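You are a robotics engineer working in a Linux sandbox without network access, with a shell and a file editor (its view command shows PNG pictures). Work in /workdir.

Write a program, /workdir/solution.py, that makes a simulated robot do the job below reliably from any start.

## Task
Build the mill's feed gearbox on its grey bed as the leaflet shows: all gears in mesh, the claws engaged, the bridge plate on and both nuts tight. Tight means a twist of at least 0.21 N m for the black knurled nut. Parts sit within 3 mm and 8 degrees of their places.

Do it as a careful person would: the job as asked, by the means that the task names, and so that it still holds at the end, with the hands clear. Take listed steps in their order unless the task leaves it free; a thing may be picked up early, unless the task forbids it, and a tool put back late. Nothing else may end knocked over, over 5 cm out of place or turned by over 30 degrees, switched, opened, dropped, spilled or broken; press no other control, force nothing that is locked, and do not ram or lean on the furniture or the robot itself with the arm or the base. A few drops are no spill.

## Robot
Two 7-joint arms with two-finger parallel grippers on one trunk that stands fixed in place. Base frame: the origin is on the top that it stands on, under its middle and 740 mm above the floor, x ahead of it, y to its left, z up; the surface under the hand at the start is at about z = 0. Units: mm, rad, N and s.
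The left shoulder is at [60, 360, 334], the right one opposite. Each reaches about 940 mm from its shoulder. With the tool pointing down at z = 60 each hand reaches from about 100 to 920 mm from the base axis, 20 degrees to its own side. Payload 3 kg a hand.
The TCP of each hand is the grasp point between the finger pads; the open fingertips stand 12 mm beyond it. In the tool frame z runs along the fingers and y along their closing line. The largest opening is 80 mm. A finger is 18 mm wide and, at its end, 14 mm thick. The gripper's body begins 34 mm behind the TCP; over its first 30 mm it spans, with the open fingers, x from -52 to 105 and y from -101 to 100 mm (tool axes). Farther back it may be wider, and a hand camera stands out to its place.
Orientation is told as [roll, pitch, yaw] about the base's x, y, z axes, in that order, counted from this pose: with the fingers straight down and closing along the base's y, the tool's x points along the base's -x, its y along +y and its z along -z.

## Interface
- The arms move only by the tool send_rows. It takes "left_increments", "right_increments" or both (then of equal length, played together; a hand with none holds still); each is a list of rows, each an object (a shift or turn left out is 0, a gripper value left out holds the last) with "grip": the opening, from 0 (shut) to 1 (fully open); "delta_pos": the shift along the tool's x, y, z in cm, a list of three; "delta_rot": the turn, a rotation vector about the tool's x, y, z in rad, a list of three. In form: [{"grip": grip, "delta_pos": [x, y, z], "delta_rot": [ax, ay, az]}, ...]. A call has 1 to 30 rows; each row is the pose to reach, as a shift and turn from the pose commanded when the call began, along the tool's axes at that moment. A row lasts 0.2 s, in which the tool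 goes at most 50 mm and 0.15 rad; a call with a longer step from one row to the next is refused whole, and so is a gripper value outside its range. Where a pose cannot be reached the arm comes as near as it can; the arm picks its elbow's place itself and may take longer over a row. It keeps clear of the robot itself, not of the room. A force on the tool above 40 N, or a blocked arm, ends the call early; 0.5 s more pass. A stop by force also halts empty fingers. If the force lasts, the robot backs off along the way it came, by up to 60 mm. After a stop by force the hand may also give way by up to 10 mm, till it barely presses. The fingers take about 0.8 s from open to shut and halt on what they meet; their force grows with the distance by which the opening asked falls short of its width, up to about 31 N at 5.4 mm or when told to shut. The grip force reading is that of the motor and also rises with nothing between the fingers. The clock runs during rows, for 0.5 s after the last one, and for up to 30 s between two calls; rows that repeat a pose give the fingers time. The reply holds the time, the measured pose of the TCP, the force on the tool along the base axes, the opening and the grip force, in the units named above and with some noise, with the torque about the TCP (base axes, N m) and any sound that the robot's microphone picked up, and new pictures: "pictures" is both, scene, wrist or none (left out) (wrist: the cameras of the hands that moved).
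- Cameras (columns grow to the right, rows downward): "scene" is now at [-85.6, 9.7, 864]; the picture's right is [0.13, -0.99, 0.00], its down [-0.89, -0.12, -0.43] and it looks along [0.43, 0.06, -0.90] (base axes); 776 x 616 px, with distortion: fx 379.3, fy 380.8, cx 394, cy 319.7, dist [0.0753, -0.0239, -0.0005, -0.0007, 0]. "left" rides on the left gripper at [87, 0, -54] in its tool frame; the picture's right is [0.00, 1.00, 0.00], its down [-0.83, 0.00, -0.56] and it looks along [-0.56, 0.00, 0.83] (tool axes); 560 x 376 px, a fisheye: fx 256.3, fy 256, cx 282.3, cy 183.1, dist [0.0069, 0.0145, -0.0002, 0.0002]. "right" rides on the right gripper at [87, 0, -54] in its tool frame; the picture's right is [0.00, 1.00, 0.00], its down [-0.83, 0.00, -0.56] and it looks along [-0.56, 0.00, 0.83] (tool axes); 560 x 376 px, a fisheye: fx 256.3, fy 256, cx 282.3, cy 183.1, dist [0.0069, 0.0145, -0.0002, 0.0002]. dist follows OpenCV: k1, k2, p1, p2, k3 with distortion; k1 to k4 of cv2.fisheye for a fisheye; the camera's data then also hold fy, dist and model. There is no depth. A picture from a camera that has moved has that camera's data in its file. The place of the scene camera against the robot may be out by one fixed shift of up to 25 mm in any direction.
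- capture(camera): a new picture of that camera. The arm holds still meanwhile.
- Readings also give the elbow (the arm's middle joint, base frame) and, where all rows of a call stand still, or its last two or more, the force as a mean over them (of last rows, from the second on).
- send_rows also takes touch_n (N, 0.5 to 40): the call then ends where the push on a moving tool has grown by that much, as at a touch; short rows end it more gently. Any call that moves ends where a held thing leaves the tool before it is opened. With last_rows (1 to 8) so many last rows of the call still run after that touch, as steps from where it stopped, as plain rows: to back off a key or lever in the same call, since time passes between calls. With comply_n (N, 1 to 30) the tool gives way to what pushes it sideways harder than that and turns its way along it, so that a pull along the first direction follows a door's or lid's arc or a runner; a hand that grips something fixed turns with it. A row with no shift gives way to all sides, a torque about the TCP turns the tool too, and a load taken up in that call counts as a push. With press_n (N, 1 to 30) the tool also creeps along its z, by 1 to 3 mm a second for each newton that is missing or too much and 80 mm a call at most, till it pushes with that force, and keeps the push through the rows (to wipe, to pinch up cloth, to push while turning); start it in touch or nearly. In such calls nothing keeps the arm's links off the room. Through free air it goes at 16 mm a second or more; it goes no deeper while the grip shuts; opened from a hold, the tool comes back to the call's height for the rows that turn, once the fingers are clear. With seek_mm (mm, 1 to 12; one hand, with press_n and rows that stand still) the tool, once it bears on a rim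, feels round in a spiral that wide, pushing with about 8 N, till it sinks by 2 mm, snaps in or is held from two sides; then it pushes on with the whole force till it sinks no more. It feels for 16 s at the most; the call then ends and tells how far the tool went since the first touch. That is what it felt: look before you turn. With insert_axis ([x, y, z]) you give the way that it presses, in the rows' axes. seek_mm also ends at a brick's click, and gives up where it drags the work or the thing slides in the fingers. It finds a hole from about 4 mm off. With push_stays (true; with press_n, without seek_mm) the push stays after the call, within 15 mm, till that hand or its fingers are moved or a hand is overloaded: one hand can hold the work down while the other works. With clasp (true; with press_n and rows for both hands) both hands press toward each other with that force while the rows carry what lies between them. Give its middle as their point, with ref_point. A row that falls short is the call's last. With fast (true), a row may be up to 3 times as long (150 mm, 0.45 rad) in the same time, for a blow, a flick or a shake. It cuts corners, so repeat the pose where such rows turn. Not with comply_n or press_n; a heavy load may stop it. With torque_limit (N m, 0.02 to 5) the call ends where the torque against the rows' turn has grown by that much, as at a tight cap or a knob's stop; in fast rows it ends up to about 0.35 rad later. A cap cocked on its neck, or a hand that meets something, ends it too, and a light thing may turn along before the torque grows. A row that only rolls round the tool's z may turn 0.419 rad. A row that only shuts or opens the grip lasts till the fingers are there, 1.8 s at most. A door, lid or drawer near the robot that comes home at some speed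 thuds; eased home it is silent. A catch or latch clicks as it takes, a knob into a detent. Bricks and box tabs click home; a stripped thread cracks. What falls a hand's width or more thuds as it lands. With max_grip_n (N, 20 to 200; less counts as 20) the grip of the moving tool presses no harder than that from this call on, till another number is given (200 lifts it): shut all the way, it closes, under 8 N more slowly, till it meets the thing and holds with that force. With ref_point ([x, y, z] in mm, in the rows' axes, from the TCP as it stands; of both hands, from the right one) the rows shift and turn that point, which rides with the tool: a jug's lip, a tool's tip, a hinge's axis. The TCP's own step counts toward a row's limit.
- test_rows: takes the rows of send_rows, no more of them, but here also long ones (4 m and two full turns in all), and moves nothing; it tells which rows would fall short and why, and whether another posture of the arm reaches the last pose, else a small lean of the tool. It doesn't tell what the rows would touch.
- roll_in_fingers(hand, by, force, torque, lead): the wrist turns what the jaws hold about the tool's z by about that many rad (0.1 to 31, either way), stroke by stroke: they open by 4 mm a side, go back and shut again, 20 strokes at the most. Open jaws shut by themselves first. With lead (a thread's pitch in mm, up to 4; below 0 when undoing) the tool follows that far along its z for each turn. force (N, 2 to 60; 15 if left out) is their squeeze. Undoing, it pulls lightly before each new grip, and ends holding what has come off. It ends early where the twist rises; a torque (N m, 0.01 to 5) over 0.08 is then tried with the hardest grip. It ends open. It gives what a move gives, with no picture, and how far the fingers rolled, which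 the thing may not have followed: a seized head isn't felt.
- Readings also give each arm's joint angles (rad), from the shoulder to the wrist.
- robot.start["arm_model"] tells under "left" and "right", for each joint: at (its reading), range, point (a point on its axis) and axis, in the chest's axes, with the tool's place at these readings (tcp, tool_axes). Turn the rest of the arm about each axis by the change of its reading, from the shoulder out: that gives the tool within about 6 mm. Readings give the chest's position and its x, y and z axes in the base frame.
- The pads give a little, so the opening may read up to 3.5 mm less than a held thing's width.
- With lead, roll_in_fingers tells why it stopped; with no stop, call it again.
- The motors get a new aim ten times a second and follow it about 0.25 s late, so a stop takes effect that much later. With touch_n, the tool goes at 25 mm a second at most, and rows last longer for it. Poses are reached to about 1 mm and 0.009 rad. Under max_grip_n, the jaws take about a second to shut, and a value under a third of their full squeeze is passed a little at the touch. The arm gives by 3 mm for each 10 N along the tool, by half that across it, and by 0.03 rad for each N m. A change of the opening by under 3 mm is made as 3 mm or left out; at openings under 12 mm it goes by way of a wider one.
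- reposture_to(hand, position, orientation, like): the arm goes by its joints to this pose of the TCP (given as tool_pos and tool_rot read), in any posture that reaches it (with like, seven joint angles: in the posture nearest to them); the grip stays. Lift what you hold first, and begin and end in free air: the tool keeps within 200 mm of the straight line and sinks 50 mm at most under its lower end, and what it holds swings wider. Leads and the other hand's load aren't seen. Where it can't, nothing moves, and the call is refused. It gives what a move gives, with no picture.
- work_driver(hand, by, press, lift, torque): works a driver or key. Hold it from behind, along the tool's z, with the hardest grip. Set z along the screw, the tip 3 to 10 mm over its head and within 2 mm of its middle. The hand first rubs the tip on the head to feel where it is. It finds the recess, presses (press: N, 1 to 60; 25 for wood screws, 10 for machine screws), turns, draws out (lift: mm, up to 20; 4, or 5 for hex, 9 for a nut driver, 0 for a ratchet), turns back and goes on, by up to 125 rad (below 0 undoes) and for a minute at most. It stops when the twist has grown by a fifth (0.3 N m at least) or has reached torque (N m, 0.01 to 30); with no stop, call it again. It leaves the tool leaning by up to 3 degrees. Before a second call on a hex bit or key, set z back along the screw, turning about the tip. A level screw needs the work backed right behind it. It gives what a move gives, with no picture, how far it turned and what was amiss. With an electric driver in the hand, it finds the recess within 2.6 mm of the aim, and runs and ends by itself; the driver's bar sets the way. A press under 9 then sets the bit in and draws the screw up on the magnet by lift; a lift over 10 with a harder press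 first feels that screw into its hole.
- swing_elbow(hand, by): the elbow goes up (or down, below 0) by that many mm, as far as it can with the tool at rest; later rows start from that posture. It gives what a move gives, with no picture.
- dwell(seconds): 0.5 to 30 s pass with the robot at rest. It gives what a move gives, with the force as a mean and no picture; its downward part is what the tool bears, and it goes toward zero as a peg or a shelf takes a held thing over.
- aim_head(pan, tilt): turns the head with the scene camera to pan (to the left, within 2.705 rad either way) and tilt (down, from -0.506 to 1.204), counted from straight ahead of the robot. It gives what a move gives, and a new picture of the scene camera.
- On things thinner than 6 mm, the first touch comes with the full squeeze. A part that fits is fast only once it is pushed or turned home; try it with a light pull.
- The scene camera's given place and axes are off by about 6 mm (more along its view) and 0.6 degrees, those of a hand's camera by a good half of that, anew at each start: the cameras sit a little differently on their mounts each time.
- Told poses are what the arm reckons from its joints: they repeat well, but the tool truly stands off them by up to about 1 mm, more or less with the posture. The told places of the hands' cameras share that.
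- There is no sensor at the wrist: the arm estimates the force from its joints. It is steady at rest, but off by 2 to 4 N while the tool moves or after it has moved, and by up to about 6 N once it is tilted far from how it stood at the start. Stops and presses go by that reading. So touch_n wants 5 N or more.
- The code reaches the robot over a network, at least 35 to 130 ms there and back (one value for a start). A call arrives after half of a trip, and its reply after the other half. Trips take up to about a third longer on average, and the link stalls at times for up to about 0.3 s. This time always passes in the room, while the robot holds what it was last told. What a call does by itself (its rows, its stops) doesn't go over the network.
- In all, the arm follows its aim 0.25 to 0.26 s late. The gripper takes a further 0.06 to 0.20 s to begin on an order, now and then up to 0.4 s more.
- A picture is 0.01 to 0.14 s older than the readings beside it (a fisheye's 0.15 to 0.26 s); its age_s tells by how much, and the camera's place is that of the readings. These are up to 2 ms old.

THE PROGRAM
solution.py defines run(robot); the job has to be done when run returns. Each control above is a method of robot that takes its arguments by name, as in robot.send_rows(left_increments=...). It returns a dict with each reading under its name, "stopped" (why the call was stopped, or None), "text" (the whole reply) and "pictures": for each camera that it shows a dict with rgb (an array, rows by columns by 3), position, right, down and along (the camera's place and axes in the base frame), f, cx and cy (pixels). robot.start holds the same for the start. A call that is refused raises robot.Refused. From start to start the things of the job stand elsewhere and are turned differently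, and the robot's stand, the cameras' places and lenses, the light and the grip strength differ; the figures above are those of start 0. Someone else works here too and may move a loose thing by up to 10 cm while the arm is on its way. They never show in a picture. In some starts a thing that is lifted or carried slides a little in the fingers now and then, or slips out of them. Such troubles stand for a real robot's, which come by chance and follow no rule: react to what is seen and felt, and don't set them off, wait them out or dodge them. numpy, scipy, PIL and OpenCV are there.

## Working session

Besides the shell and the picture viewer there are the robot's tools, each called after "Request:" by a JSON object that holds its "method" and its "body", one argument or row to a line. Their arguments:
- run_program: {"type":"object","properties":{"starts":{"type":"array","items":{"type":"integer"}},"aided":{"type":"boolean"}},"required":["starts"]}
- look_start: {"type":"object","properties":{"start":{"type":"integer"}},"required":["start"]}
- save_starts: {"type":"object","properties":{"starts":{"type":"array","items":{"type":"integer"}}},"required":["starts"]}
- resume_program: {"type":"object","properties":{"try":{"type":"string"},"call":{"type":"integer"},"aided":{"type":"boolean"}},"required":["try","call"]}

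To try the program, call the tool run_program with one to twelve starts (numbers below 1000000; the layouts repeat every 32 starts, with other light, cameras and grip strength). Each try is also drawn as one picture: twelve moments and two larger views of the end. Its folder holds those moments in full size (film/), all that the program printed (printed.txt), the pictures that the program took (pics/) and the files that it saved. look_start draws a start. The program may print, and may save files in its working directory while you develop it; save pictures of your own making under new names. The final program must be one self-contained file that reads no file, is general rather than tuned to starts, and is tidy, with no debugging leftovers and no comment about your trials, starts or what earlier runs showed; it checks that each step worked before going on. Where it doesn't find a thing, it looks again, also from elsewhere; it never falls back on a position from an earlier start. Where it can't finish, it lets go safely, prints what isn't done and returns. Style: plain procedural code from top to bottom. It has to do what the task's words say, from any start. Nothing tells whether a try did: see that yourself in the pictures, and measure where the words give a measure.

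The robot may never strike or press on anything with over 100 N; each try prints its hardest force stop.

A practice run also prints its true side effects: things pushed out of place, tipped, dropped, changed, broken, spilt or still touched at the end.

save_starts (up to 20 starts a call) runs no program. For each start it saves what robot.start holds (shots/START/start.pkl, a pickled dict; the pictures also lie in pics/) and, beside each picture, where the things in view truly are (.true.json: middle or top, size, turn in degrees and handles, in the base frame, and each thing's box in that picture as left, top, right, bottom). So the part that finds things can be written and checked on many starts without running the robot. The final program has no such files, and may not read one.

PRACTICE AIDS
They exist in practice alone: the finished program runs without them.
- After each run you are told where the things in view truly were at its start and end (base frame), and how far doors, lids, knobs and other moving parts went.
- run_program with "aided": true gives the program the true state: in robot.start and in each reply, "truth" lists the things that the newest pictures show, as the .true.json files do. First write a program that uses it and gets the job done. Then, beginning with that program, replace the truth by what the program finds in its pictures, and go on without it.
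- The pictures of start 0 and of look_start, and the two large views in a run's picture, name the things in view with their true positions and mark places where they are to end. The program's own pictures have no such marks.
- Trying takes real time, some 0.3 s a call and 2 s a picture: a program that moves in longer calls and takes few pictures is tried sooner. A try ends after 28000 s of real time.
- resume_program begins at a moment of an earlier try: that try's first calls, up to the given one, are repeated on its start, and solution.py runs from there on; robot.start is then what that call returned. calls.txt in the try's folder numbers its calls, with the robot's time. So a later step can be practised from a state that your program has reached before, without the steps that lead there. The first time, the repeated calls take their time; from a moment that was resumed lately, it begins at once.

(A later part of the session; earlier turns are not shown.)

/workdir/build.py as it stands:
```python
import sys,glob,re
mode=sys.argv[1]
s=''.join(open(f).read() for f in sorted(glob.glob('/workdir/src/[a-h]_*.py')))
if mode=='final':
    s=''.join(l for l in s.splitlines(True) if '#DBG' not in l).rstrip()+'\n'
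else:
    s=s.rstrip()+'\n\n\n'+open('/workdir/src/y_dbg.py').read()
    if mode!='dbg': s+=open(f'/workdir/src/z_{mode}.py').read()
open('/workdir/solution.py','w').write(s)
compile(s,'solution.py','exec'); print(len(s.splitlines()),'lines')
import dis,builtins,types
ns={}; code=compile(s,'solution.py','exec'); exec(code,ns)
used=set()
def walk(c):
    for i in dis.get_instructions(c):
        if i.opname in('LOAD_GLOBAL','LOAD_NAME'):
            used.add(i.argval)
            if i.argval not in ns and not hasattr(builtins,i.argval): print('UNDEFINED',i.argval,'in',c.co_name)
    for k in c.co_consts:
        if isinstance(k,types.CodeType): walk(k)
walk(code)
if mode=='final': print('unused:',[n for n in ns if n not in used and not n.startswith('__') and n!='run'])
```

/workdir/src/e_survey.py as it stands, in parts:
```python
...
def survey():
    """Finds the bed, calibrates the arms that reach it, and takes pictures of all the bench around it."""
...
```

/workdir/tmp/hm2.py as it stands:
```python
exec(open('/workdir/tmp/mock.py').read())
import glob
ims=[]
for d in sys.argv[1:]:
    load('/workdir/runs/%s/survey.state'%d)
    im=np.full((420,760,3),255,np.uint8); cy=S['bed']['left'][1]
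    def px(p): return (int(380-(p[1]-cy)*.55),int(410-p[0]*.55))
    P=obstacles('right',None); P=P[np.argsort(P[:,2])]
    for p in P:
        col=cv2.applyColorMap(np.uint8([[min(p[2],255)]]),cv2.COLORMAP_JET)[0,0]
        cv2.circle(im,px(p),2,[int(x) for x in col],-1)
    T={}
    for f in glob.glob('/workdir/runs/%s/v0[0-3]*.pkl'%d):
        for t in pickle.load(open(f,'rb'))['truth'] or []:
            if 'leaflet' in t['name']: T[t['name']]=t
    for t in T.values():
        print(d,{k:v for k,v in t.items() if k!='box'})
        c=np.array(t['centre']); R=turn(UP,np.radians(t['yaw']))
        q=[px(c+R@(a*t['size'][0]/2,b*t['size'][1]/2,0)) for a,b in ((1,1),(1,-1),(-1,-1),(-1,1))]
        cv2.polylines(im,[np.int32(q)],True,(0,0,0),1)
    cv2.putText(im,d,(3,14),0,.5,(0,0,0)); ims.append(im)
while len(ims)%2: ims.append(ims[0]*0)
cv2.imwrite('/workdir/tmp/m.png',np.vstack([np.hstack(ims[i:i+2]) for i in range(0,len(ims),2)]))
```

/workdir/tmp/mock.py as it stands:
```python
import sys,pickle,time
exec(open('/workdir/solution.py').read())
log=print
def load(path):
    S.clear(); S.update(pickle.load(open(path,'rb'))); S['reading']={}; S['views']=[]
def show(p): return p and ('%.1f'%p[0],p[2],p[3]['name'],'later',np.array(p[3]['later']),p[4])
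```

```bash
cd /workdir && cat src/c_see.py src/d_fit.py; for s in 111 101; do echo "=== $s"; grep -vE "try lean" runs/040_start$s/log.txt | cut -c1-220 | tail -n 45; done
```

```text
# ---------------------------------------------------------------- pictures

def make_view(hand, picture, pos, axes):
    """A hand camera's picture, with its colours told against those of the green mat."""
    logs = np.log(cv2.GaussianBlur(picture['rgb'].astype(np.float32), (0, 0), .7) + 4)
    smooth = cv2.GaussianBlur(logs, (0, 0), 2)
    green = (2 * smooth[..., 1] - smooth[..., 0] - smooth[..., 2] > .28) & (smooth[..., 1] > 3.3)
    green[:, :40] = green[:, -40:] = green[310:] = False
    if green.sum() > 8000 or hand not in S['mat']:
        S['mat'][hand] = np.median(smooth[green] if green.any() else smooth.reshape(-1, 3), 0)
    logs -= S['mat'][hand]
    colours = np.dstack([logs.mean(2), logs[..., 0] - logs[..., 1], logs[..., 2] - logs[..., 1]])
    view = dict(hand=hand, pos=pos, axes=axes, colours=colours, dist=np.array(picture['dist']),
                focal=np.array([picture['f'], picture['fy']]), centre=np.array([picture['cx'], picture['cy']]))
    view['open'] = open_pixels(view)
    return view


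def camera_place(view):
    pos, axes = S['mount'][view['hand']]
    return view['pos'] + view['axes'] @ pos, view['axes'] @ axes


def project(view, points):
    pos, axes = camera_place(view)
    seen = (points - pos) @ axes
    off = np.hypot(seen[..., 0], seen[..., 1]) + 1e-9
    angle = np.arctan2(off, seen[..., 2])
    bent = angle * np.polyval(np.r_[view['dist'][::-1], 1.], angle ** 2)
    return seen[..., :2] * (bent / off)[..., None] * view['focal'] + view['centre']


def open_pixels(view):
    """The part of the picture that is inside the lens and not hidden by the hand."""
    mask = np.zeros(view['colours'].shape[:2], np.float32)
    cv2.circle(mask, np.int32(view['centre']), 275, 1, -1)
    mask[:2] = mask[308:] = 0
    inner = S['reading'][view['hand'] + '_gripper_width'] / 2
    for side in (-1, 1):
        corners = np.array([(x, side * y, z) for x in (-14, 14)
                            for y, z in ((inner - 4, 16), (inner + 18, 16), (inner + 31, -20), (inner - 4, -34))])
        outline = cv2.convexHull(np.int32(project(view, view['pos'] + corners @ view['axes'].T)))
        cv2.fillConvexPoly(mask, outline, 0)
    return mask


def sample(image, pixels):
    flat = np.float32(pixels).reshape(-1, pixels.shape[-2], 2)
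    values = cv2.remap(image, flat[..., 0], flat[..., 1], cv2.INTER_LINEAR)
    return values.reshape(pixels.shape[:-1] + image.shape[2:])


def likeness(view, colour):
    middle, spread = COLOURS[colour]
    return np.exp(-.5 * (((view['colours'] - np.float32(middle)) / np.float32(spread)) ** 2).sum(2))


def shows(view, point, radius):
    return sample(view['open'], project(view, point + radius * RING)).mean() > .9


# ---------------------------------------------------------------- finding things by their colour

def mosaic(views, colour, grid, z):
    """How much the level z looks like that colour, mostly as the nearest views show it."""
    total, weight = np.zeros((2,) + grid.shape[:2], np.float32)
    points = grid + z * UP
    for view in views:
        pixels = project(view, points)
        distance = np.linalg.norm(points - camera_place(view)[0], axis=2)
        share = np.float32(sample(view['open'], pixels) * (400 / np.maximum(distance, 300)) ** 6)
        total += share * sample(likeness(view, colour), pixels)
        weight += share
    return total / (weight + .01)


def mean_over(image, mask):
    return cv2.filter2D(image, -1, np.float32(mask) / max(mask.sum(), 1), borderType=cv2.BORDER_CONSTANT)


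def round_scores(views, kind, grid):
    """For each place, how much a standing part of that kind seems to be there."""
    part, cell = THINGS[kind], grid[1, 0, 0] - grid[0, 0, 0]
    inner, outer, z = part['face']
    reach = cell * np.ceil((outer + 12) / cell)
    radius = np.linalg.norm(floor_grid((0, 0), reach, reach, cell), axis=2)
    top = mosaic(views, part['colour'], grid, z)
    score = mean_over(top, (radius >= inner) & (radius <= outer))
    score -= .8 * mean_over(top, (radius > outer + 5) & (radius < outer + 11))
    score -= .4 * mean_over(top, radius < min(inner, 8.5) - 2)
    return score


def long_scores(views, kind, grid, yaws):
    """For each place, how much a flat thing of that kind seems to be there, and how it is turned."""
    size, cell = np.array(THINGS[kind]['size']), grid[1, 0, 0] - grid[0, 0, 0]
    reach = cell * np.ceil((size[0] / 2 + 20) / cell)
    around = floor_grid((0, 0), reach, reach, cell)
    top = mosaic(views, THINGS[kind]['colour'], grid, size[2])
    scores = []
    for yaw in yaws:
        out = np.abs(around @ turn(UP, yaw))[..., :2] - size[:2] / 2
        beside, beyond = (out[..., 0] < 0) & (abs(out[..., 1] - 6) < 4), (out[..., 1] < 0) & (abs(out[..., 0] - 6) < 4)
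        scores.append(mean_over(top, out.max(2) < 0) - .5 * mean_over(top, beside) - .3 * mean_over(top, beyond))
    return np.max(scores, 0), np.array(yaws)[np.argmax(scores, 0)]


def peaks(score, grid, count, spacing=20.):
    """The best places of a score map, as (score, place, index)."""
    score, found = score.copy(), []
    for _ in range(count):
        index = np.unravel_index(score.argmax(), score.shape)
        found.append((float(score[index]), grid[index].copy(), index))
        score[np.linalg.norm(grid - grid[index], axis=2) < spacing] = -9
    return found


# ---------------------------------------------------------------- measuring things by their edges

def best_place(score, centre, directions, reach, steps=(1., .3, .1)):
    """Searches along these directions, from coarse to fine, for the place with the highest score."""
    for step in steps:
        count = np.ceil(reach / step)
        offsets = np.stack(np.meshgrid(*[np.arange(-count, count + 1) * step] * len(directions)), -1)
        places = centre + offsets.reshape(-1, len(directions)) @ np.array(directions)
        scores = score(places)
        centre, reach = places[scores.argmax()], step
    return centre, float(scores.max())


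def change_between(view, before, after):
    """The change of colour from one set of pixels to another, zero where they are hidden."""
    change = sample(view['colours'], after) - sample(view['colours'], before)
    return change * (sample(view['open'], before) * sample(view['open'], after) > .99)[..., None]


def edge_strength(view, before, after):
    return np.tanh(np.linalg.norm(change_between(view, before, after) * np.float32([1., 1.5, 1.5]), axis=-1) / .3)


def find_hole(view, near, radius, reach):
    """The middle of a dark round hole in a level face, and its contrast."""
    pixel_size = np.linalg.norm(near - camera_place(view)[0]) / view['focal'][0]
    for margin in (.4 * radius, pixel_size):
        def darkness(places):
            inside, outside = (project(view, places[:, None] + r * RING) for r in (radius - margin, radius + margin))
            return change_between(view, inside, outside)[..., 0].mean(1)
        near, contrast = best_place(darkness, near, LEVEL, reach)
        reach = 1.
    return near, contrast


def outline(thing, eye):
    """Points on those edges of a round thing that show from the eye, counted from its foot, and the edges' directions."""
    shape, axes = THINGS[thing['kind']], axes_of(thing)
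    eye = (eye - thing['place']) @ axes
    points = [radius * RING + z * UP for radius, z in shape['rims']]
    directions = [np.cross(UP, RING)] * len(points)
    for radius, bottom, top in shape['body']:
        heights = np.arange(bottom + 3, top - 2, 3.)[:, None] * UP
        for side in (-1, 1):
            points.append(heights + radius * heading(bearing(eye) + side * np.arccos(radius / max(np.hypot(*eye[:2]), radius))))
            directions.append(np.tile(UP, (len(heights), 1)))
    points, directions = np.vstack(points), np.vstack(directions)
    rays = points[:, None] + np.arange(2., 60., 1.5)[:, None] * eye / np.linalg.norm(eye)
    off_axis, along = np.hypot(rays[..., 0], rays[..., 1]), rays[..., 2]
    hidden = np.any([(off_axis < radius - .5) & (along > bottom + .5) & (along < top - 1) for radius, bottom, top in shape['body']], (0, 2))
    return points[~hidden] @ axes.T, directions[~hidden] @ axes.T


def fit_edges(views, thing, directions, reach):
    """The place, within reach along these directions, at which a round thing's edges show best, and how well."""
    outlines = []
    for view in views:
        points, along = outline(thing, camera_place(view)[0])
        along = project(view, thing['place'] + points + along) - project(view, thing['place'] + points)
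        outlines.append((view, points, along[:, ::-1] * (1, -1) / (np.linalg.norm(along, axis=1, keepdims=True) + 1e-9)))

    def sharpness(places):
        scores = []
        for view, points, across in outlines:
            pixels = project(view, places[:, None] + points)
            scores.append(edge_strength(view, pixels - across, pixels + across).mean(1))
        return np.min(scores, 0)
    return best_place(sharpness, thing['place'], directions, reach)


def fit_plate(view, plate):
    """Measures the plate's place, and which way round it lies, by its holes. Tells whether enough of them showed."""
    holes = [(along - BED_MIDDLE, HOLE_RADIUS) for along in AXLE_PLACES] + [(along - BED_MIDDLE, 4.3) for along in STUD_PLACES]
    top = plate['place'] + height_of('plate') * UP
    for yaw in (plate['yaw'], plate['yaw'] + np.pi):
        found = [(along, *find_hole(view, top + along * heading(yaw), radius, 6.)) for along, radius in holes]
        found = [(along, *place) for along, place, contrast in found if contrast > .3]
        if len(found) >= 3:
            alongs, places = np.array(found)[:, :1], np.array(found)[:, 1:]
            line = heading(bearing(((alongs - alongs.mean()) * places).sum(0)))
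            middles = places - alongs * line
            log('   plate holes', alongs.ravel(), np.ptp(middles, axis=0))  #DBG
            if np.ptp(middles, axis=0).max() < 2.5:
                plate.update(place=at_height(np.median(middles, 0), plate['place'][2]), yaw=bearing(line))
                return True
    return False


=== 111
   way not clear [131.5 774.3 279.8] [453.51 213.63 279.95] [99. 99. 99. 84. 63. 54. 41. 26. 12.  0. -2.  4.  0. -8. -9. -6. 15. 62. 51. 41. 41. 39. 40. 43. 58.]
   way not clear [131.5 774.3 279.8] [350.47 252.03 194.9 ] [ 99.  99.  92.  54.  39.  25.  12.  -3. -16. -22. -14. -22. -20. -24.  -2.  18.  99.  99.  99.  99.  99.  99.  99.  99.  99.]
   way not clear [131.5 774.3 279.8] [350.55 252.29 194.92] [ 99.  99.  99.  59.  46.  37.  26.  11.  -5.  -7. -13. -18. -14. -26. -14.   1.  62.  99.  99.  99.  99.  99.  99.  99.  99.]
   way not clear [131.5 774.3 279.8] [350.55 252.29 194.92] [ 99.  99.  99.  59.  46.  37.  26.  11.  -5.  -7. -13. -18. -14. -26. -14.   1.  62.  99.  99.  99.  99.  99.  99.  99.  99.]
   way not clear [131.5 774.3 279.8] [350.55 252.29 194.92] [ 99.  99.  99.  59.  46.  37.  26.  11.  -5.  -7. -13. -18. -14. -26. -14.   1.  62.  99.  99.  99.  99.  99.  99.  99.  99.]
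   way not clear [131.5 774.3 279.8] [453.85 213.88 279.81] [99. 99. 99. 90. 64. 56. 49. 32. 23.  9.  9. 12.  9.  9. 10. 28. 47. 99. 99. 99. 99. 99. 99. 99. 99.]
   way not clear [131.5 774.3 279.8] [350.55 252.29 194.92] [ 99.  99.  99.  59.  46.  37.  26.  11.  -5.  -7. -13. -18. -14. -26. -14.   1.  62.  99.  99.  99.  99.  99.  99.  99.  99.]
   way not clear [131.5 774.3 279.8] [453.64 214.   280.03] [99. 99. 99. 99. 99. 64. 47. 34. 21.  6. -2. 12.  7. -2.  8. 17. 19. 63. 99. 55. 43. 38. 33. 47. 48.]
   way not clear [131.5 774.3 279.8] [350.55 252.29 194.92] [ 99.  99.  99.  59.  46.  37.  26.  11.  -5.  -7. -13. -18. -14. -26. -14.   1.  62.  99.  99.  99.  99.  99.  99.  99.  99.]
   way not clear [131.5 774.3 279.8] [350.73 252.71 194.96] [ 99.  99.  99.  77.  55.  36.  25.  15.   3.  -7.  -9. -15. -16. -14. -22.  -6.  14.  58.  99.  99.  99.  99.  99.  99.  99.]
   way not clear [131.5 774.3 279.8] [350.73 252.71 194.96] [ 99.  99.  99.  77.  55.  36.  25.  15.   3.  -7.  -9. -15. -16. -14. -22.  -6.  14.  58.  99.  99.  99.  99.  99.  99.  99.]
   way not clear [131.5 774.3 279.8] [350.73 252.71 194.96] [ 99.  99.  99.  77.  55.  36.  25.  15.   3.  -7.  -9. -15. -16. -14. -22.  -6.  14.  58.  99.  99.  99.  99.  99.  99.  99.]
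   way not clear [131.5 774.3 279.8] [454.1  214.54 279.81] [99. 99. 99. 90. 64. 56. 49. 32. 23.  9.  9. 11.  9.  9. 10. 28. 47. 99. 99. 99. 99. 99. 99. 99. 99.]
   way not clear [131.5 774.3 279.8] [350.73 252.71 194.96] [ 99.  99.  99.  77.  55.  36.  25.  15.   3.  -7.  -9. -15. -16. -14. -22.  -6.  14.  58.  99.  99.  99.  99.  99.  99.  99.]
   way not clear [131.5 774.3 279.8] [453.89 214.63 280.  ] [99. 99. 99. 92. 71. 58. 53. 37. 22.  9. -5.  5.  7. -5.  8. 15. 16. 55. 48. 42. 39. 56. 54. 49. 47.]
   way not clear [131.5 774.3 279.8] [350.73 252.71 194.96] [ 99.  99.  99.  77.  55.  36.  25.  15.   3.  -7.  -9. -15. -16. -14. -22.  -6.  14.  58.  99.  99.  99.  99.  99.  99.  99.]
('bush', -52.5, 20.0) left (0.95, 0.0, 0.0, 30.0, -33) [136.   254.83   0.  ] lean 0.00 cost 29.9 True t 524.0
   way not clear [131.5 774.3 279.8] [349.92 250.62 194.95] [ 99.  99.  92.  55.  39.  26.  13.  -2. -15. -19. -13. -21. -19. -26.  -6.  18.  99.  99.  99.  99.  99.  99.  99.  99.  99.]
   way not clear [131.5 774.3 279.8] [349.92 250.62 194.95] [ 99.  99.  92.  55.  39.  26.  13.  -2. -15. -19. -13. -21. -19. -26.  -6.  18.  99.  99.  99.  99.  99.  99.  99.  99.  99.]
   way not clear [131.5 774.3 279.8] [349.92 250.62 194.95] [ 99.  99.  92.  55.  39.  26.  13.  -2. -15. -19. -13. -21. -19. -26.  -6.  18.  99.  99.  99.  99.  99.  99.  99.  99.  99.]
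   way not clear [131.5 774.3 279.8] [452.98 211.57 279.81] [99. 99. 99. 90. 64. 56. 49. 32. 22.  9.  9. 12.  9.  9. 10. 30. 49. 99. 99. 99. 99. 99. 99. 99. 99.]
   way not clear [131.5 774.3 279.8] [349.92 250.62 194.95] [ 99.  99.  92.  55.  39.  26.  13.  -2. -15. -19. -13. -21. -19. -26.  -6.  18.  99.  99.  99.  99.  99.  99.  99.  99.  99.]
   way not clear [131.5 774.3 279.8] [452.77 211.76 279.95] [99. 99. 99. 80. 62. 55. 42. 27. 13.  1. -2.  4.  0. -7. -8. -5. 19. 50. 40. 29. 23. 26. 34. 46. 60.]
   way not clear [131.5 774.3 279.8] [349.92 250.62 194.95] [ 99.  99.  92.  55.  39.  26.  13.  -2. -15. -19. -13. -21. -19. -26.  -6.  18.  99.  99.  99.  99.  99.  99.  99.  99.  99.]
   way not clear [131.5 774.3 279.8] [350.06 251.03 194.96] [ 99.  99.  99.  60.  50.  37.  26.  14.  -3.  -7. -13. -15. -13. -27. -16.  -1.  62.  99.  99.  99.  99.  99.  99.  99.  99.]
   way not clear [131.5 774.3 279.8] [350.06 251.03 194.96] [ 99.  99.  99.  60.  50.  37.  26.  14.  -3.  -7. -13. -15. -13. -27. -16.  -1.  62.  99.  99.  99.  99.  99.  99.  99.  99.]
   way not clear [131.5 774.3 279.8] [350.06 251.03 194.96] [ 99.  99.  99.  60.  50.  37.  26.  14.  -3.  -7. -13. -15. -13. -27. -16.  -1.  62.  99.  99.  99.  99.  99.  99.  99.  99.]
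   way not clear [131.5 774.3 279.8] [453.21 212.18 279.81] [99. 99. 99. 90. 64. 56. 49. 32. 23.  9.  9. 12.  9.  9. 10. 30. 49. 99. 99. 99. 99. 99. 99. 99. 99.]
   way not clear [131.5 774.3 279.8] [350.06 251.03 194.96] [ 99.  99.  99.  60.  50.  37.  26.  14.  -3.  -7. -13. -15. -13. -27. -16.  -1.  62.  99.  99.  99.  99.  99.  99.  99.  99.]
   way not clear [131.5 774.3 279.8] [452.98 212.32 279.98] [99. 99. 99. 99. 99. 64. 47. 33. 21.  6. -2. 12.  7. -2.  8. 15. 18. 58. 50. 36. 24. 21. 27. 26. 41.]
   way not clear [131.5 774.3 279.8] [350.06 251.03 194.96] [ 99.  99.  99.  60.  50.  37.  26.  14.  -3.  -7. -13. -15. -13. -27. -16.  -1.  62.  99.  99.  99.  99.  99.  99.  99.  99.]
   way not clear [131.5 774.3 279.8] [349.91 250.52 194.93] [ 99.  99.  89.  52.  33.  19.   6. -11. -17. -22. -17. -17. -25. -14.   7.  99.  99.  99.  99.  99.  99.  99.  99.  99.  99.]
   way not clear [131.5 774.3 279.8] [349.91 250.52 194.93] [ 99.  99.  89.  52.  33.  19.   6. -11. -17. -22. -17. -17. -25. -14.   7.  99.  99.  99.  99.  99.  99.  99.  99.  99.  99.]
   way not clear [131.5 774.3 279.8] [349.91 250.52 194.93] [ 99.  99.  89.  52.  33.  19.   6. -11. -17. -22. -17. -17. -25. -14.   7.  99.  99.  99.  99.  99.  99.  99.  99.  99.  99.]
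   way not clear [131.5 774.3 279.8] [452.9  211.36 279.81] [99. 99. 99. 90. 64. 56. 49. 32. 22.  9.  9. 12.  9.  9. 10. 30. 49. 99. 99. 99. 99. 99. 99. 99. 99.]
   way not clear [131.5 774.3 279.8] [349.91 250.52 194.93] [ 99.  99.  89.  52.  33.  19.   6. -11. -17. -22. -17. -17. -25. -14.   7.  99.  99.  99.  99.  99.  99.  99.  99.  99.  99.]
   way not clear [131.5 774.3 279.8] [452.75 211.59 279.98] [99. 99. 99. 75. 56. 50. 36. 20.  8. -3.  3.  4.  1. -7. -2.  5. 34. 49. 43. 34. 38. 47. 53. 99. 99.]
   way not clear [131.5 774.3 279.8] [349.91 250.52 194.93] [ 99.  99.  89.  52.  33.  19.   6. -11. -17. -22. -17. -17. -25. -14.   7.  99.  99.  99.  99.  99.  99.  99.  99.  99.  99.]
   way not clear [131.5 774.3 279.8] [350.32 251.7  194.95] [ 99.  99.  99.  68.  56.  36.  26.  16.   4.  -7. -11. -15. -17. -16. -24.  -5.  13.  58.  99.  99.  99.  99.  99.  99.  99.]
   way not clear [131.5 774.3 279.8] [350.32 251.7  194.95] [ 99.  99.  99.  68.  56.  36.  26.  16.   4.  -7. -11. -15. -17. -16. -24.  -5.  13.  58.  99.  99.  99.  99.  99.  99.  99.]
   way not clear [131.5 774.3 279.8] [350.32 251.7  194.95] [ 99.  99.  99.  68.  56.  36.  26.  16.   4.  -7. -11. -15. -17. -16. -24.  -5.  13.  58.  99.  99.  99.  99.  99.  99.  99.]
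   way not clear [131.5 774.3 279.8] [453.58 213.15 279.81] [99. 99. 99. 90. 64. 56. 49. 32. 23.  9.  9. 12.  9.  9. 10. 29. 48. 99. 99. 99. 99. 99. 99. 99. 99.]
   way not clear [131.5 774.3 279.8] [350.32 251.7  194.95] [ 99.  99.  99.  68.  56.  36.  26.  16.   4.  -7. -11. -15. -17. -16. -24.  -5.  13.  58.  99.  99.  99.  99.  99.  99.  99.]
   way not clear [131.5 774.3 279.8] [453.32 213.24 279.91] [99. 99. 99. 92. 74. 60. 52. 36. 22.  9. -5.  4.  5. -5.  7. 13. 15. 41. 31. 33. 37. 36. 31. 35. 40.]
   way not clear [131.5 774.3 279.8] [350.32 251.7  194.95] [ 99.  99.  99.  68.  56.  36.  26.  16.   4.  -7. -11. -15. -17. -16. -24.  -5.  13.  58.  99.  99.  99.  99.  99.  99.  99.]
=== 101
   way not clear [146.2 852.6 379.7] [262.43 -56.36 194.81] [99. 99. 99. 99. 99. 99. 99. 71. 11. 17. 10.  6. 19. 32. 36. 47. 99. 63. 79. 99. 99. 99. 99. 99. 99.]
   way not clear [131.3 773.7 280.1] [262.43 -56.36 194.81] [ 99.  99.  99.  99.  78.  36.  16.  -0.  -8.  -7.  -8. -13.  26.  99.  99.  99.  99.  99.  99.  99.  99.  99.  99.  99.  99.]
   way not clear [131.4 773.7 280.2] [262.43 -56.36 194.81] [ 99.  99.  99.  99.  78.  36.  16.  -0.  -8.  -7.  -8. -13.  26.  99.  99.  99.  99.  99.  99.  99.  99.  99.  99.  99.  99.]
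   way not clear [131.4 773.7 280.2] [243.56 -17.91 279.78] [99. 99. 99. 99. 89. 55. 39. 23.  9. 17.  9. 14. 46. 99. 99. 99. 99. 99. 99. 99. 99. 99. 99. 99. 99.]
   way not clear [131.4 773.7 280.2] [262.43 -56.36 194.81] [ 99.  99.  99.  99.  78.  36.  16.  -0.  -8.  -7.  -8. -13.  26.  99.  99.  99.  99.  99.  99.  99.  99.  99.  99.  99.  99.]
   refused left [131.4 773.7 280.2] [243.6  -17.89 280.  ] [-1.35 -0.32 -0.05  2.56 -0.02  0.9   0.01] [-0.05 -0.3   1.27  2.3  -0.12  1.31 -0.8 ] it found no way there; nothing moved
   way not clear [131.4 773.7 280.2] [262.43 -56.36 194.81] [ 99.  99.  99.  99.  78.  36.  16.  -0.  -8.  -7.  -8. -13.  26.  99.  99.  99.  99.  99.  99.  99.  99.  99.  99.  99.  99.]
('axle', -52.5, 5.0) left (0.55, 3.141592653589793, -0.3, 24.0, -37) [268.41 -94.01  25.  ] lean 1.57 cost 107.7 False t 353.7
   way not clear [131.4 773.7 280.2] [262.34 -56.36 194.84] [99. 99. 99. 99. 88. 45. 33. 11. -7.  4. -1. -7. 21. 99. 64. 99. 99. 99. 99. 99. 99. 99. 99. 99. 99.]
   way not clear [131.4 773.7 280.2] [262.34 -56.36 194.84] [99. 99. 99. 99. 88. 45. 33. 11. -7.  4. -1. -7. 21. 99. 64. 99. 99. 99. 99. 99. 99. 99. 99. 99. 99.]
   way not clear [131.4 773.7 280.2] [262.34 -56.36 194.84] [99. 99. 99. 99. 88. 45. 33. 11. -7.  4. -1. -7. 21. 99. 64. 99. 99. 99. 99. 99. 99. 99. 99. 99. 99.]
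   way not clear [131.4 773.7 280.2] [243.56 -17.91 279.78] [99. 99. 99. 99. 89. 55. 39. 23.  9. 17.  9. 14. 46. 99. 99. 99. 99. 99. 99. 99. 99. 99. 99. 99. 99.]
   way not clear [131.4 773.7 280.2] [262.34 -56.36 194.84] [99. 99. 99. 99. 88. 45. 33. 11. -7.  4. -1. -7. 21. 99. 64. 99. 99. 99. 99. 99. 99. 99. 99. 99. 99.]
   fit axle [261.31 -88.51  25.  ] moved [-7.1  5.5  0. ] 0.00 score 0.62 truth 0.3
   grip left width 8.2 [ 6.95 -4.1   6.57]
   STOP send_rows stopped in row 2 (left hand): the force on the tool passed its limit at 40 N (the readings are from after the stop); the commanded pose is now the mea [array([ 145.9, -852.9,  379.9]), array([261.1, -57
DROPPED axle [256.08 -90.14  32.64] 376.9 stopped in row 2 (left hand): the force on the tool passed its limit at 40 N (the readings are from after the stop); the commanded pose is now the measured one
   ON PIN axle [267.28 -94.9   20.6 ] 0.21 0.01 []
   CANDIDATE axle [256.08 -90.14   0.  ] 0.52 [260.38 -52.54  25.  ] lean 1.57 yaw 2.01 truly [([260.0, -53.0, 25.0], 90)]
   CANDIDATE axle [256.08 -90.14   0.  ] 0.45 [258.67 -49.22  25.65] lean 1.14 yaw -1.39 truly [([260.0, -53.0, 25.0], 90)]
   test_rows left [  92.31 -169.99  260.  ] row 1 (row 1: the arm would meet the other arm; short by 47.0 mm and 0.087 rad; no clear posture reaches the l
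   CANDIDATE axle [255.  -42.4   0. ] 0.39 [261.6 -53.6  25. ] lean 1.57 yaw 2.01 truly [([260.0, -53.0, 25.0], 90)]
   CANDIDATE axle [255.  -42.4   0. ] 0.18 [223.89  17.77  28.85] lean 0.94 yaw -1.29 truly [([260.0, -53.0, 25.0], 90)]
   way not clear [254.8 -42.9 195.1] [664.5  187.15 194.92] [99. 99. 99. 99. 99. 99. 99. 99. 99. 99. 99. 99. 99. 67. 51. 46. 31. 22. 11.  7.  3. -1. 15.  7. 10.]
   way not clear [243.  -18.5 280.3] [664.5  187.15 194.92] [99. 99. 99. 99. 99. 99. 99. 99. 99. 99. 99. 99. 99. 99. 76. 59. 44. 29. 19. 11.  6.  0. 11.  8. 10.]
   way not clear [243.2 -18.6 280.1] [664.5  187.15 194.92] [99. 99. 99. 99. 99. 99. 99. 99. 99. 99. 99. 99. 99. 99. 70. 57. 48. 31. 17.  9.  5. -1. 11.  9. 10.]
   way not clear [463.7 245.3 279.9] [664.5  187.15 194.92] [99. 99. 99. 99. 99. 99. 99. 99. 99. 99. 99. 99. 83. 45. 37. 33. 22. 22. 32. 19. 15. 10.  3.  6. 10.]
   CANDIDATE axle [687.  164.6   0. ] 0.43 [698.3 121.4   5. ] lean 1.57 yaw -0.04 truly [([260.0, -53.0, 25.0], 90)]
   way not clear [663.8 187.3 194.8] [145.15 852.6  379.69] [ 10.   0.  -5.  -7. -11.  -8.  -5.  -2. -10. -13. -14.   6.  33.  53.  99.  99.  99.  99.  99.  99.  99.  99.  99.  99.  99.]
   CANDIDATE axle [264.   89.6   0. ] 0.19 [292.1 161.4   5. ] lean 1.57 yaw 0.89 truly [([260.0, -53.0, 25.0], 90)]
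   CANDIDATE axle [264.   89.6   0. ] 0.57 [263.12 113.44  40.85] lean 0.64 yaw -2.24 truly [([260.0, -53.0, 25.0], 90)]
   way not clear [505.9 -55.4 289.6] [ 597.33 -306.2   290.01] [99. 99. 99. 63. 60. 56. 46. 48. 39. 41. 33. 35. 28. 30. 24. 25. 20. 21. 17. 18. 14. 15. 13. 12. 13.]
   CANDIDATE axle [ 267.   -186.52    0.  ] -0.08 [ 261.6  -196.02   38.  ] lean 0.00 yaw 0.00 truly [([260.0, -53.0, 25.0], 90)]
   CANDIDATE axle [ 267.   -186.52    0.  ] 0.15 [ 255.67 -172.83   34.03] lean 0.61 yaw 2.30 truly [([260.0, -53.0, 25.0], 90)]
   CANDIDATE axle [258.   -51.52   0.  ] 0.40 [261.5  -53.32  25.  ] lean 1.57 yaw 2.01 truly [([260.0, -53.0, 25.0], 90)]
   CANDIDATE axle [258.   -51.52   0.  ] 0.13 [229.63   1.42  43.06] lean 0.97 yaw -1.29 truly [([260.0, -53.0, 25.0], 90)]
   CANDIDATE axle [288.   146.48   0.  ] 0.15 [289.1  160.78   5.  ] lean 1.57 yaw 1.13 truly [([260.0, -53.0, 25.0], 90)]
   CANDIDATE axle [288.   146.48   0.  ] 0.48 [315.59 218.25  10.17] lean 1.12 yaw 1.43 truly [([260.0, -53.0, 25.0], 90)]
   way not clear [506.1 -54.9 289.7] [ 597.33 -306.2   290.01] [99. 99. 99. 64. 60. 56. 46. 49. 39. 41. 33. 35. 28. 30. 24. 25. 20. 21. 17. 18. 15. 15. 13. 12. 13.]
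   CANDIDATE axle [ 267.   -186.52    0.  ] -0.09 [ 261.7  -196.02   38.  ] lean 0.00 yaw 0.00 truly [([260.0, -53.0, 25.0], 90)]
   CANDIDATE axle [ 267.   -186.52    0.  ] 0.17 [ 254.15 -170.75   38.53] lean 0.61 yaw 2.29 truly [([260.0, -53.0, 25.0], 90)]
   CANDIDATE axle [255.   -48.52   0.  ] 0.39 [261.7  -53.72  25.  ] lean 1.57 yaw 2.01 truly [([260.0, -53.0, 25.0], 90)]
   CANDIDATE axle [255.   -48.52   0.  ] 0.18 [224.21  17.26  29.53] lean 0.95 yaw -1.30 truly [([260.0, -53.0, 25.0], 90)]
   CANDIDATE axle [285.   143.48   0.  ] 0.33 [287.1  169.78  25.  ] lean 1.57 yaw 1.17 truly [([260.0, -53.0, 25.0], 90)]
   CANDIDATE axle [285.   143.48   0.  ] 0.40 [259.52  96.17  31.3 ] lean 0.88 yaw 2.00 truly [([260.0, -53.0, 25.0], 90)]
```

```bash
cd /workdir && python3 build.py dbg && python3 tmp/hm2.py 040_start111 040_start101 040_start96 040_start108 | cut -c1-250; grep -vE "try lean|way not clear" runs/040_start101/log.txt | cut -c1-230 | sed -n 18,75p
```

```text
1685 lines
040_start96 {'name': 'gearbox leaflet', 'centre': [631.0, 50.0, 133.0], 'size': [420.0, 193.0, 265.0], 'yaw': -90.0, 'tilt': 0, 'foot_top_z': [0.0, 265.0]}
040_start108 {'name': 'gearbox leaflet', 'centre': [607.0, 188.0, 133.0], 'size': [420.0, 193.0, 265.0], 'yaw': -91.0, 'tilt': 0, 'foot_top_z': [0.0, 265.0]}
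040_start108 {'name': 'handwheel leaflet', 'centre': [631.0, -430.0, 133.0], 'size': [420.0, 193.0, 265.0], 'yaw': -90.0, 'tilt': 0, 'foot_top_z': [0.0, 265.0]}
stock nut [ 300.  -246.4    0. ] 0.75 err 1.9
stock nut [184.    9.6   0. ] 0.68 err 0.6
SAVE survey t 134.3
plate later None
('plate', -7.5, 68.0) right (0.0, 0.0, 0.0, 32.0, 0) [340.  -50.4   0. ] lean 0.00 cost 20.1 True t 134.3
   plate holes [ 60.    7.5 -45.  107.5] [0.07 0.38 0.  ]
   grip right width 29.8 [ 0.23 -0.06  0.6 ]
   down [ 0.29  0.26 -0.2 ] stopped in row 23  [-0.3, 1.2, 1.1]
   put down plate [460.29 157.74   0.  ] yaw 1.05 lean 0.00 cost 3.7 z 0.0
plate later 3.8117595168790763
('axle', 52.5, 5.0) right (0.0, 0.0, 0.0, 24.0, 0) [259.66 165.09   6.  ] lean 0.00 cost 1.5 True t 174.1
   fit axle [259.36 166.99   6.  ] moved [-0.3  1.9  0. ] 0.00 score 0.75 truth 0.6
   grip right width 9.4 [ 0.34 -0.19  0.1 ]
   down [-0.02  0.29  5.2 ] stopped in row 15  [-0.3, 1.9, 1.8]
SAVE step1 t 200.2
('axle', 0.0, 5.0) right (0.0, 0.0, 0.0, 24.0, 0) [276.  201.6   6. ] lean 0.00 cost 1.6 True t 200.2
   fit axle [275.  203.7   6. ] moved [-1.   2.1  0. ] 0.00 score 0.75 truth 0.3
   grip right width 9.4 [ 0.1 -0.1  0. ]
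   STOP send_rows stopped in row 3 (right hand): the held thing left the tool; the commanded pose is now the measured one [array([275. , 203.5, 165.2]), array([146. , 852.8, 379.7])]
DROPPED axle [275.17 203.66 102.2 ] 215.9 stopped in row 3 (right hand): the held thing left the tool; the commanded pose is now the measured one
   CANDIDATE axle [275.17 203.66   0.  ] 0.18 [241.07 190.76   5.  ] lean 1.57 yaw 1.21 truly [([278.0, 203.0, 44.0], 7)]
   CANDIDATE axle [275.17 203.66   0.  ] 0.63 [282.76 203.57  44.  ] lean 0.00 yaw 0.00 truly [([278.0, 203.0, 44.0], 7)]
('axle', 0.0, 5.0) right (0.0, 0.0, 0.0, 24.0, 0) [282.76 203.57   6.  ] lean 0.00 cost 1.7 True t 233.3
   fit axle [282.76 202.37   6.  ] moved [ 0.  -1.2  0. ] 0.00 score 0.52 truth 4.8
   grip right width 9.1 [-0.36 -0.37  0.4 ]
   STOP send_rows stopped in row 1 (right hand): the held thing left the tool; the commanded pose is now the measured one [array([266.8, -43.4, 155.8]), array([146.1, 852.7, 379.7])]
DROPPED axle [267.05 -42.7   92.4 ] 258.4 stopped in row 1 (right hand): the held thing left the tool; the commanded pose is now the measured one
   ON PIN axle [266.8  -42.52  11.2 ] 0.29 0.05 [([267.0, -53.0, 25.0], [18.0, 32.0], 90, -177.0)]
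   CANDIDATE axle [267.05 -42.7    0.  ] 0.61 [267.05 -52.6   25.  ] lean 1.57 yaw 1.61 truly [([267.0, -53.0, 25.0], 90)]
   CANDIDATE axle [267.05 -42.7    0.  ] 0.15 [314.91 -29.13  46.02] lean 0.62 yaw 1.53 truly [([267.0, -53.0, 25.0], 90)]
('axle', 0.0, 5.0) right (0.0, 0.0, 0.0, 24.0, 0) [292.34 238.11   6.  ] lean 0.00 cost 1.7 True t 280.8
   fit axle [296.34 236.91   6.  ] moved [ 4.  -1.2  0. ] 0.00 score 0.79 truth 0.4
   grip right width 9.4 [-0.14 -0.11  0.2 ]
   down [-0.1   0.58 30.  ] stopped in row 3 ( [-0.3, 0.0, 1.3]
   STOP send_rows stopped in row 5 (right hand): it sank and bears again, or is held from two sides; the commanded pose is now the measured one [array([268.4, -45.2,  83. ]), array([146.1, 852.6, 379.7])]
   SEEK [268.59 -45.81  19.8 ] 313.0 stopped in row 5 (right hand): it sank and bears again, or is held from two sides; the commanded pose is now the measured one
   down [-0.1  0.2 19.7] stopped in row 2 ( [1.5, 1.8, 1.4]
   STOP send_rows stopped in row 5 (right hand): it sank and bears again, or is held from two sides; the commanded pose is now the measured one [array([266.7, -40.5,  68. ]), array([146.1, 852.6, 379.6])]
   SEEK [266.57 -40.28   4.8 ] 321.3 stopped in row 5 (right hand): it sank and bears again, or is held from two sides; the commanded pose is now the measured one
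   down [0.2 0.  5. ] stopped in row 2 ( [1.7, 0.2, 0.7]
SAVE step2 t 325.9
('axle', -52.5, 5.0) right (0.85, 1.5707963267948966, 0.0, 90.0, -4) [268.57 -90.57  25.  ] lean 1.57 cost 75.1 False t 325.9
   fit axle [268.41 -94.01  25.  ] moved [-0.17 -3.45  0.  ] 0.12 score 0.41 truth 6.4
   STOP send_rows stopped in row 1 (right hand): the force on the tool passed its limit at 43 N (the readings are from after the stop); the commanded pose is now the me [array([268.3, -42.9,  37. ]), array([146.3, 852.5, 379.6])]
   grip right width 9.1 [-0.92 12.49  0.82]
   PICK FAILED [-0.92 12.49  0.82] stopped in row 1 (right hand): the force on the tool passed its limit at 43 N (the readings are from after the stop); the commanded pose is now the measured one 9.1
('axle', -52.5, 5.0) left (0.55, 3.141592653589793, -0.6, 24.0, -33) [268.41 -94.01  25.  ] lean 1.57 cost 90.5 False t 344.9
   refused left [131.4 773.7 280.2] [243.6  -17.89 280.  ] [-1.35 -0.32 -0.05  2.56 -0.02  0.9   0.01] [-0.05 -0.3   1.27  2.3  -0.12  1.31 -0.8 ] it found no way there; nothing moved
('axle', -52.5, 5.0) left (0.55, 3.141592653589793, -0.3, 24.0, -37) [268.41 -94.01  25.  ] lean 1.57 cost 107.7 False t 353.7
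   fit axle [261.31 -88.51  25.  ] moved [-7.1  5.5  0. ] 0.00 score 0.62 truth 0.3
   grip left width 8.2 [ 6.95 -4.1   6.57]
   STOP send_rows stopped in row 2 (left hand): the force on the tool passed its limit at 40 N (the readings are from after the stop); the commanded pose is now the mea [array([ 145.9, -852.9,  379.9]), array([261.1, -57.1,  50.2]
DROPPED axle [256.08 -90.14  32.64] 376.9 stopped in row 2 (left hand): the force on the tool passed its limit at 40 N (the readings are from after the stop); the commanded pose is now the measured one
   ON PIN axle [267.28 -94.9   20.6 ] 0.21 0.01 []
   CANDIDATE axle [256.08 -90.14   0.  ] 0.52 [260.38 -52.54  25.  ] lean 1.57 yaw 2.01 truly [([260.0, -53.0, 25.0], 90)]
   CANDIDATE axle [256.08 -90.14   0.  ] 0.45 [258.67 -49.22  25.65] lean 1.14 yaw -1.39 truly [([260.0, -53.0, 25.0], 90)]
   test_rows left [  92.31 -169.99  260.  ] row 1 (row 1: the arm would meet the other arm; short by 47.0 mm and 0.087 rad; no clear posture reaches the l
   CANDIDATE axle [255.  -42.4   0. ] 0.39 [261.6 -53.6  25. ] lean 1.57 yaw 2.01 truly [([260.0, -53.0, 25.0], 90)]
```

View /workdir/tmp/m.png

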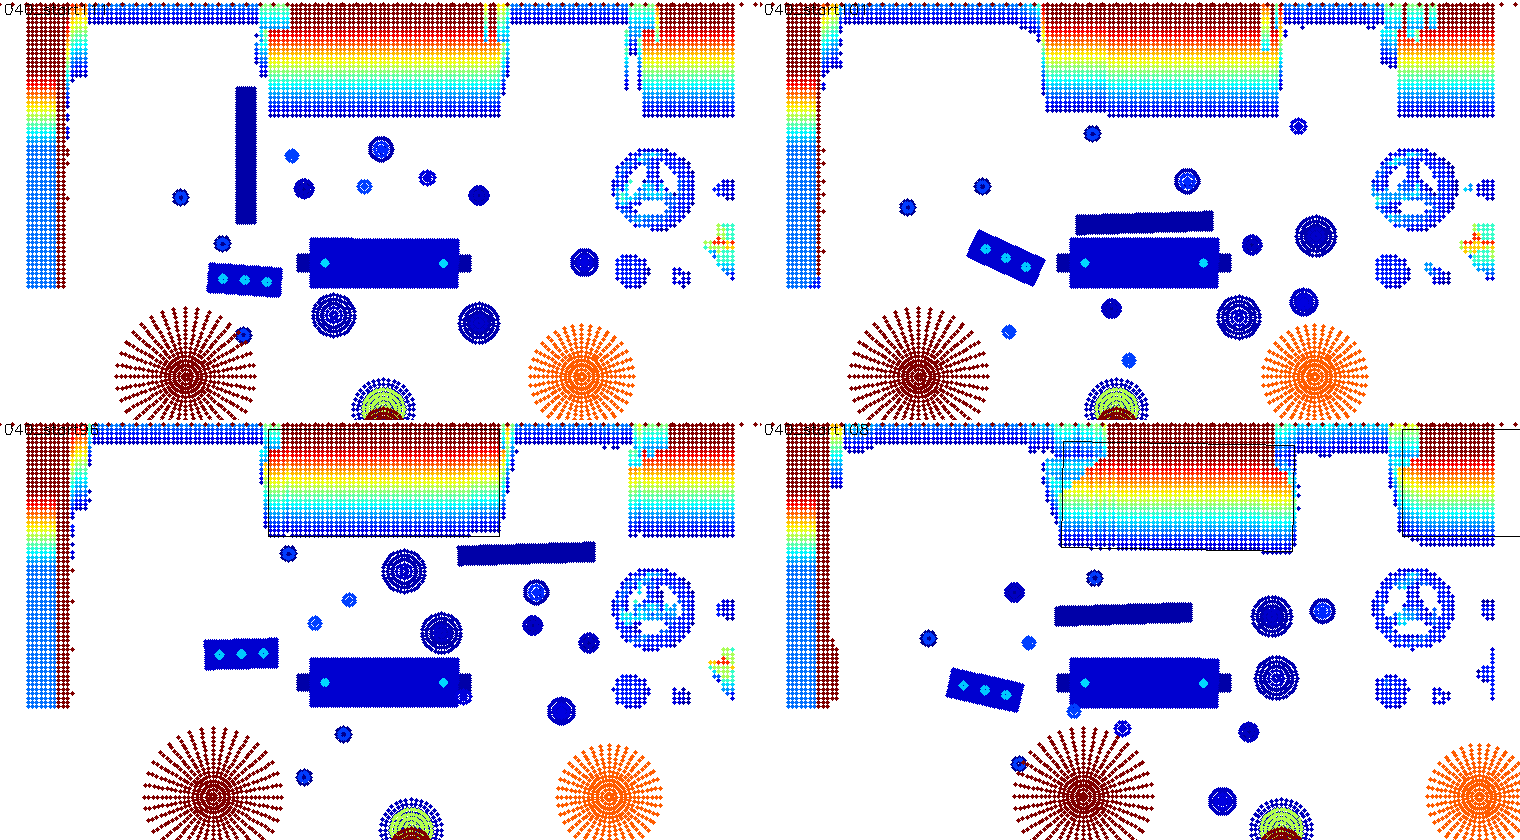

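```bash
cd /workdir && python3 - <<'E'
import glob,re,collections
L=collections.defaultdict(list)
for f in sorted(glob.glob('runs/*/survey.state')):
    m=re.match(r'runs/(\d+)_start(\d+)',f); L[int(m[2])%32].append(m[1]+'_'+m[2])
for k in sorted(L): print(k,L[k][-2:])
E
cat src/z_survey.py tmp/why.py; ls tmp | tr '\n' ' '; ls shots | tr '\n' ' '; nproc
```

```text
0 ['031_64', '040_96']
1 ['019_33', '033_33']
2 ['032_66', '033_66']
3 ['033_67', '040_99']
4 ['032_68', '040_100']
5 ['032_69', '040_101']
6 ['032_70']
7 ['032_71']
8 ['034_72', '040_104']
9 ['034_73', '040_105']
10 ['034_74', '040_106']
11 ['035_75', '040_107']
12 ['035_76', '040_108']
13 ['035_77']
14 ['039_78']
15 ['039_79', '040_111']
16 ['039_80', '040_112']
17 ['011_49', '040_113']
21 ['011_53', '019_53']
def run(robot):
    begin(robot)
    survey()
    t=time.time()
    take_stock()
    t1=time.time()
    map_clutter()
    save('survey')
    print(len(S['views']), S['reading']['t'], '%.1f %.1f'%(t1-t,time.time()-t1), ' '.join('%s %.2f/%.0f'%(t['kind'][:5],t.get('score',0),terr(t)) for t in S['things'][3:]))
exec(open('/workdir/tmp/mock.py').read())
import glob
ims=[]
for f in sorted(glob.glob('/workdir/tmp/fail*.pkl'),key=lambda f:int(f.split('fail')[1][:-4])):
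    st,k=pickle.load(open(f,'rb')); S.clear(); S.update(st)
    th=[t for t in S['things'] if t['kind']==STEPS[k][0] and t['loose']][0]
    c=middle_of(th); im=np.full((300,300,3),255,np.uint8)
    P=obstacles('right',th); P=P[np.argsort(P[:,2])]
    def px(p): return (int(150-(p[1]-c[1])*.9),int(150-(p[0]-c[0])*.9))
    for p in P[(np.abs(P[:,:2]-c[:2])<170).all(1)]:
        col=cv2.applyColorMap(np.uint8([[min(p[2]*2,255)]]),cv2.COLORMAP_JET)[0,0]
        cv2.circle(im,px(p),2,[int(x) for x in col],-1)
    for p in cloud(th): cv2.circle(im,px(p),1,(0,0,0),-1)
    best=[]
    for hand in S['hands']:
        pts=obstacles(hand,th)
        for tilt in TILTS:
            for g in grips_for(th,tilt):
                for yaw in ([th['yaw']-g['spin']+g['askew']] if has_direction(th) else ALL_YAWS):
                    axes=tool_axes(yaw,g['tilt']); pos=th['place']-axes@g['foot']
                    if posture(hand,pos,axes) and posture(hand,at_height(pos,165),axes):
                        r=np.minimum(gaps(pts,pos,axes,g['opening']),gaps(pts,at_height(pos,165),axes,80.)); best.append((r.min(),r.argmin(),hand,g['name']))
    b=max(best,default=None,key=lambda e:e[0]); print(f[13:],th['kind'],c.round(),len(best),b)
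    cv2.putText(im,f[17:-4]+' '+th['kind'],(3,14),0,.5,(0,0,0)); im[:,-1]=0; im[-1]=0; ims.append(im)
while len(ims)%4: ims.append(ims[0]*0)
cv2.imwrite('/workdir/tmp/m.png',np.vstack([np.hstack(ims[i:i+4]) for i in range(0,len(ims),4)]))
a.py ax.py ax2.py ax3.py b.py b_arm_numeric.py ba.py beds.py c.py cal.py cov.py det.py e1.py ed.py edge.py fail112.pkl fail116.pkl fail17.pkl fail19.pkl fail27.pkl fail37.pkl fail41.pkl fail59.pkl fail96.pkl fail97.pkl fix0_left.npy fix0_right.npy g.sh geo.py hm.py hm2.py ik.py ik2.py ik3.py layouts.pkl lf.py lv.py m.png m2.png mock.py p1.py p2.py stat.py sv.py t.py v1.py why.py 0 1 10 11 12 13 14 15 16 17 18 19 2 20 21 22 23 24 25 26 27 28 29 3 30 31 4 5 6 7 8 9 2
```

```bash
cd /workdir && cat tmp/lv.py | head -30; ls runs/040_start104/*.pkl | tail -n 12 | xargs -n1 basename | tr '\n' ' '; grep -vE "try lean|way not clear" runs/040_start104/log.txt | cut -c1-200 | tail -n 12
```

```text
import sys,glob,pickle
exec(open('/workdir/solution.py').read())
def lv(f, mount=None):
    d=pickle.load(open(f,'rb')); h=d['hand']
    S.setdefault('mat',{}); S.setdefault('mount',{}); S.setdefault('bed',{})
    S['reading']=d['r']; S['mount'][h]=d['mount'] if mount is None else mount; S['bed'][h]=d['bed']
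    v=make_view(h,d['pic'],*d['pose']); v['rgb']=d['pic']['rgb']; v['d']=d
    return v
def crop(v,centre,half=40,k=5,pts=()):
    c=project(v,np.array([centre],float))[0]
    M=np.array([[k,0,k*(half-c[0])],[0,k,k*(half-c[1])]])
    im=cv2.warpAffine(v['rgb'],M,(2*half*k,2*half*k),flags=cv2.INTER_CUBIC)[...,::-1].copy()
    for P in pts:
        for p in project(v,np.array(P,float).reshape(-1,3)):
            q=M@np.r_[p,1]; cv2.circle(im,(int(q[0]*8),int(q[1]*8)),8,(0,0,255),-1,cv2.LINE_AA,3)
    return im
def grid_out(ims,n,f='/workdir/tmp/m.png'):
    ims=list(ims)
    while len(ims)%n: ims.append(ims[0]*0)
    cv2.imwrite(f,np.vstack([np.hstack(ims[i:i+n]) for i in range(0,len(ims),n)]))
v098_search_nut.pkl v099_search_nut.pkl v100_search_nut.pkl v101_search_nut.pkl v102_search_nut.pkl v103_search_nut.pkl v104_close_nut.pkl v105_close_nut.pkl v106_close_nut.pkl v107_close_nut.pkl v108_close_nut.pkl v109_close_nut.pkl ('nut', -115.0, 78.0) right (0.35, 0.0, 0.0, 43.0, -7) [96.    9.38  0.  ] lean 0.00 cost 9.1 True t 969.9
   fit nut [92.1   4.48  0.  ] moved [-3.9 -4.9  0. ] 0.00 score 0.26 truth 5.4
   CANDIDATE nut [96.    9.38  0.  ] 0.44 [97.8   3.18  8.5 ] lean 0.00 yaw 0.00 truly [([95.0, 9.0, 9.0], 0)]
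   test_rows right [-42.82  38.03 260.  ] row 1 (row 1: the arm would meet the robot's body; short by 82.0 mm and 0.192 rad; no clear posture reaches th
   CANDIDATE nut [96.    8.17  0.  ] 0.46 [92.1   4.07  8.5 ] lean 0.00 yaw 0.00 truly [([95.0, 9.0, 9.0], 0)]
   CANDIDATE nut [261.    80.17   0.  ] 0.24 [271.5   89.57  24.6 ] lean 1.57 yaw 3.24 truly [([95.0, 9.0, 9.0], 0)]
   CANDIDATE nut [96.    8.17  0.  ] 0.45 [96.1   4.57  8.5 ] lean 0.00 yaw 0.00 truly [([95.0, 9.0, 9.0], 0)]
   CANDIDATE nut [294.    -6.83   0.  ] 0.24 [288.5   -8.33  28.5 ] lean 3.14 yaw 0.00 truly [([95.0, 9.0, 9.0], 0)]
   CANDIDATE nut [267.    83.17   0.  ] 0.15 [283.    87.07   8.5 ] lean 0.00 yaw 0.00 truly [([95.0, 9.0, 9.0], 0)]
   CANDIDATE nut [96.    8.17  0.  ] 0.43 [90.9   1.77  8.5 ] lean 0.00 yaw 0.00 truly [([95.0, 9.0, 9.0], 0)]
   CANDIDATE nut [297.    -6.83   0.  ] 0.36 [289.9   -8.73  34.6 ] lean 1.57 yaw 1.23 truly [([95.0, 9.0, 9.0], 0)]
   CANDIDATE nut [300.   -78.83   0.  ] 0.22 [293.2  -60.93  34.6 ] lean 1.57 yaw 0.20 truly [([95.0, 9.0, 9.0], 0)]
```

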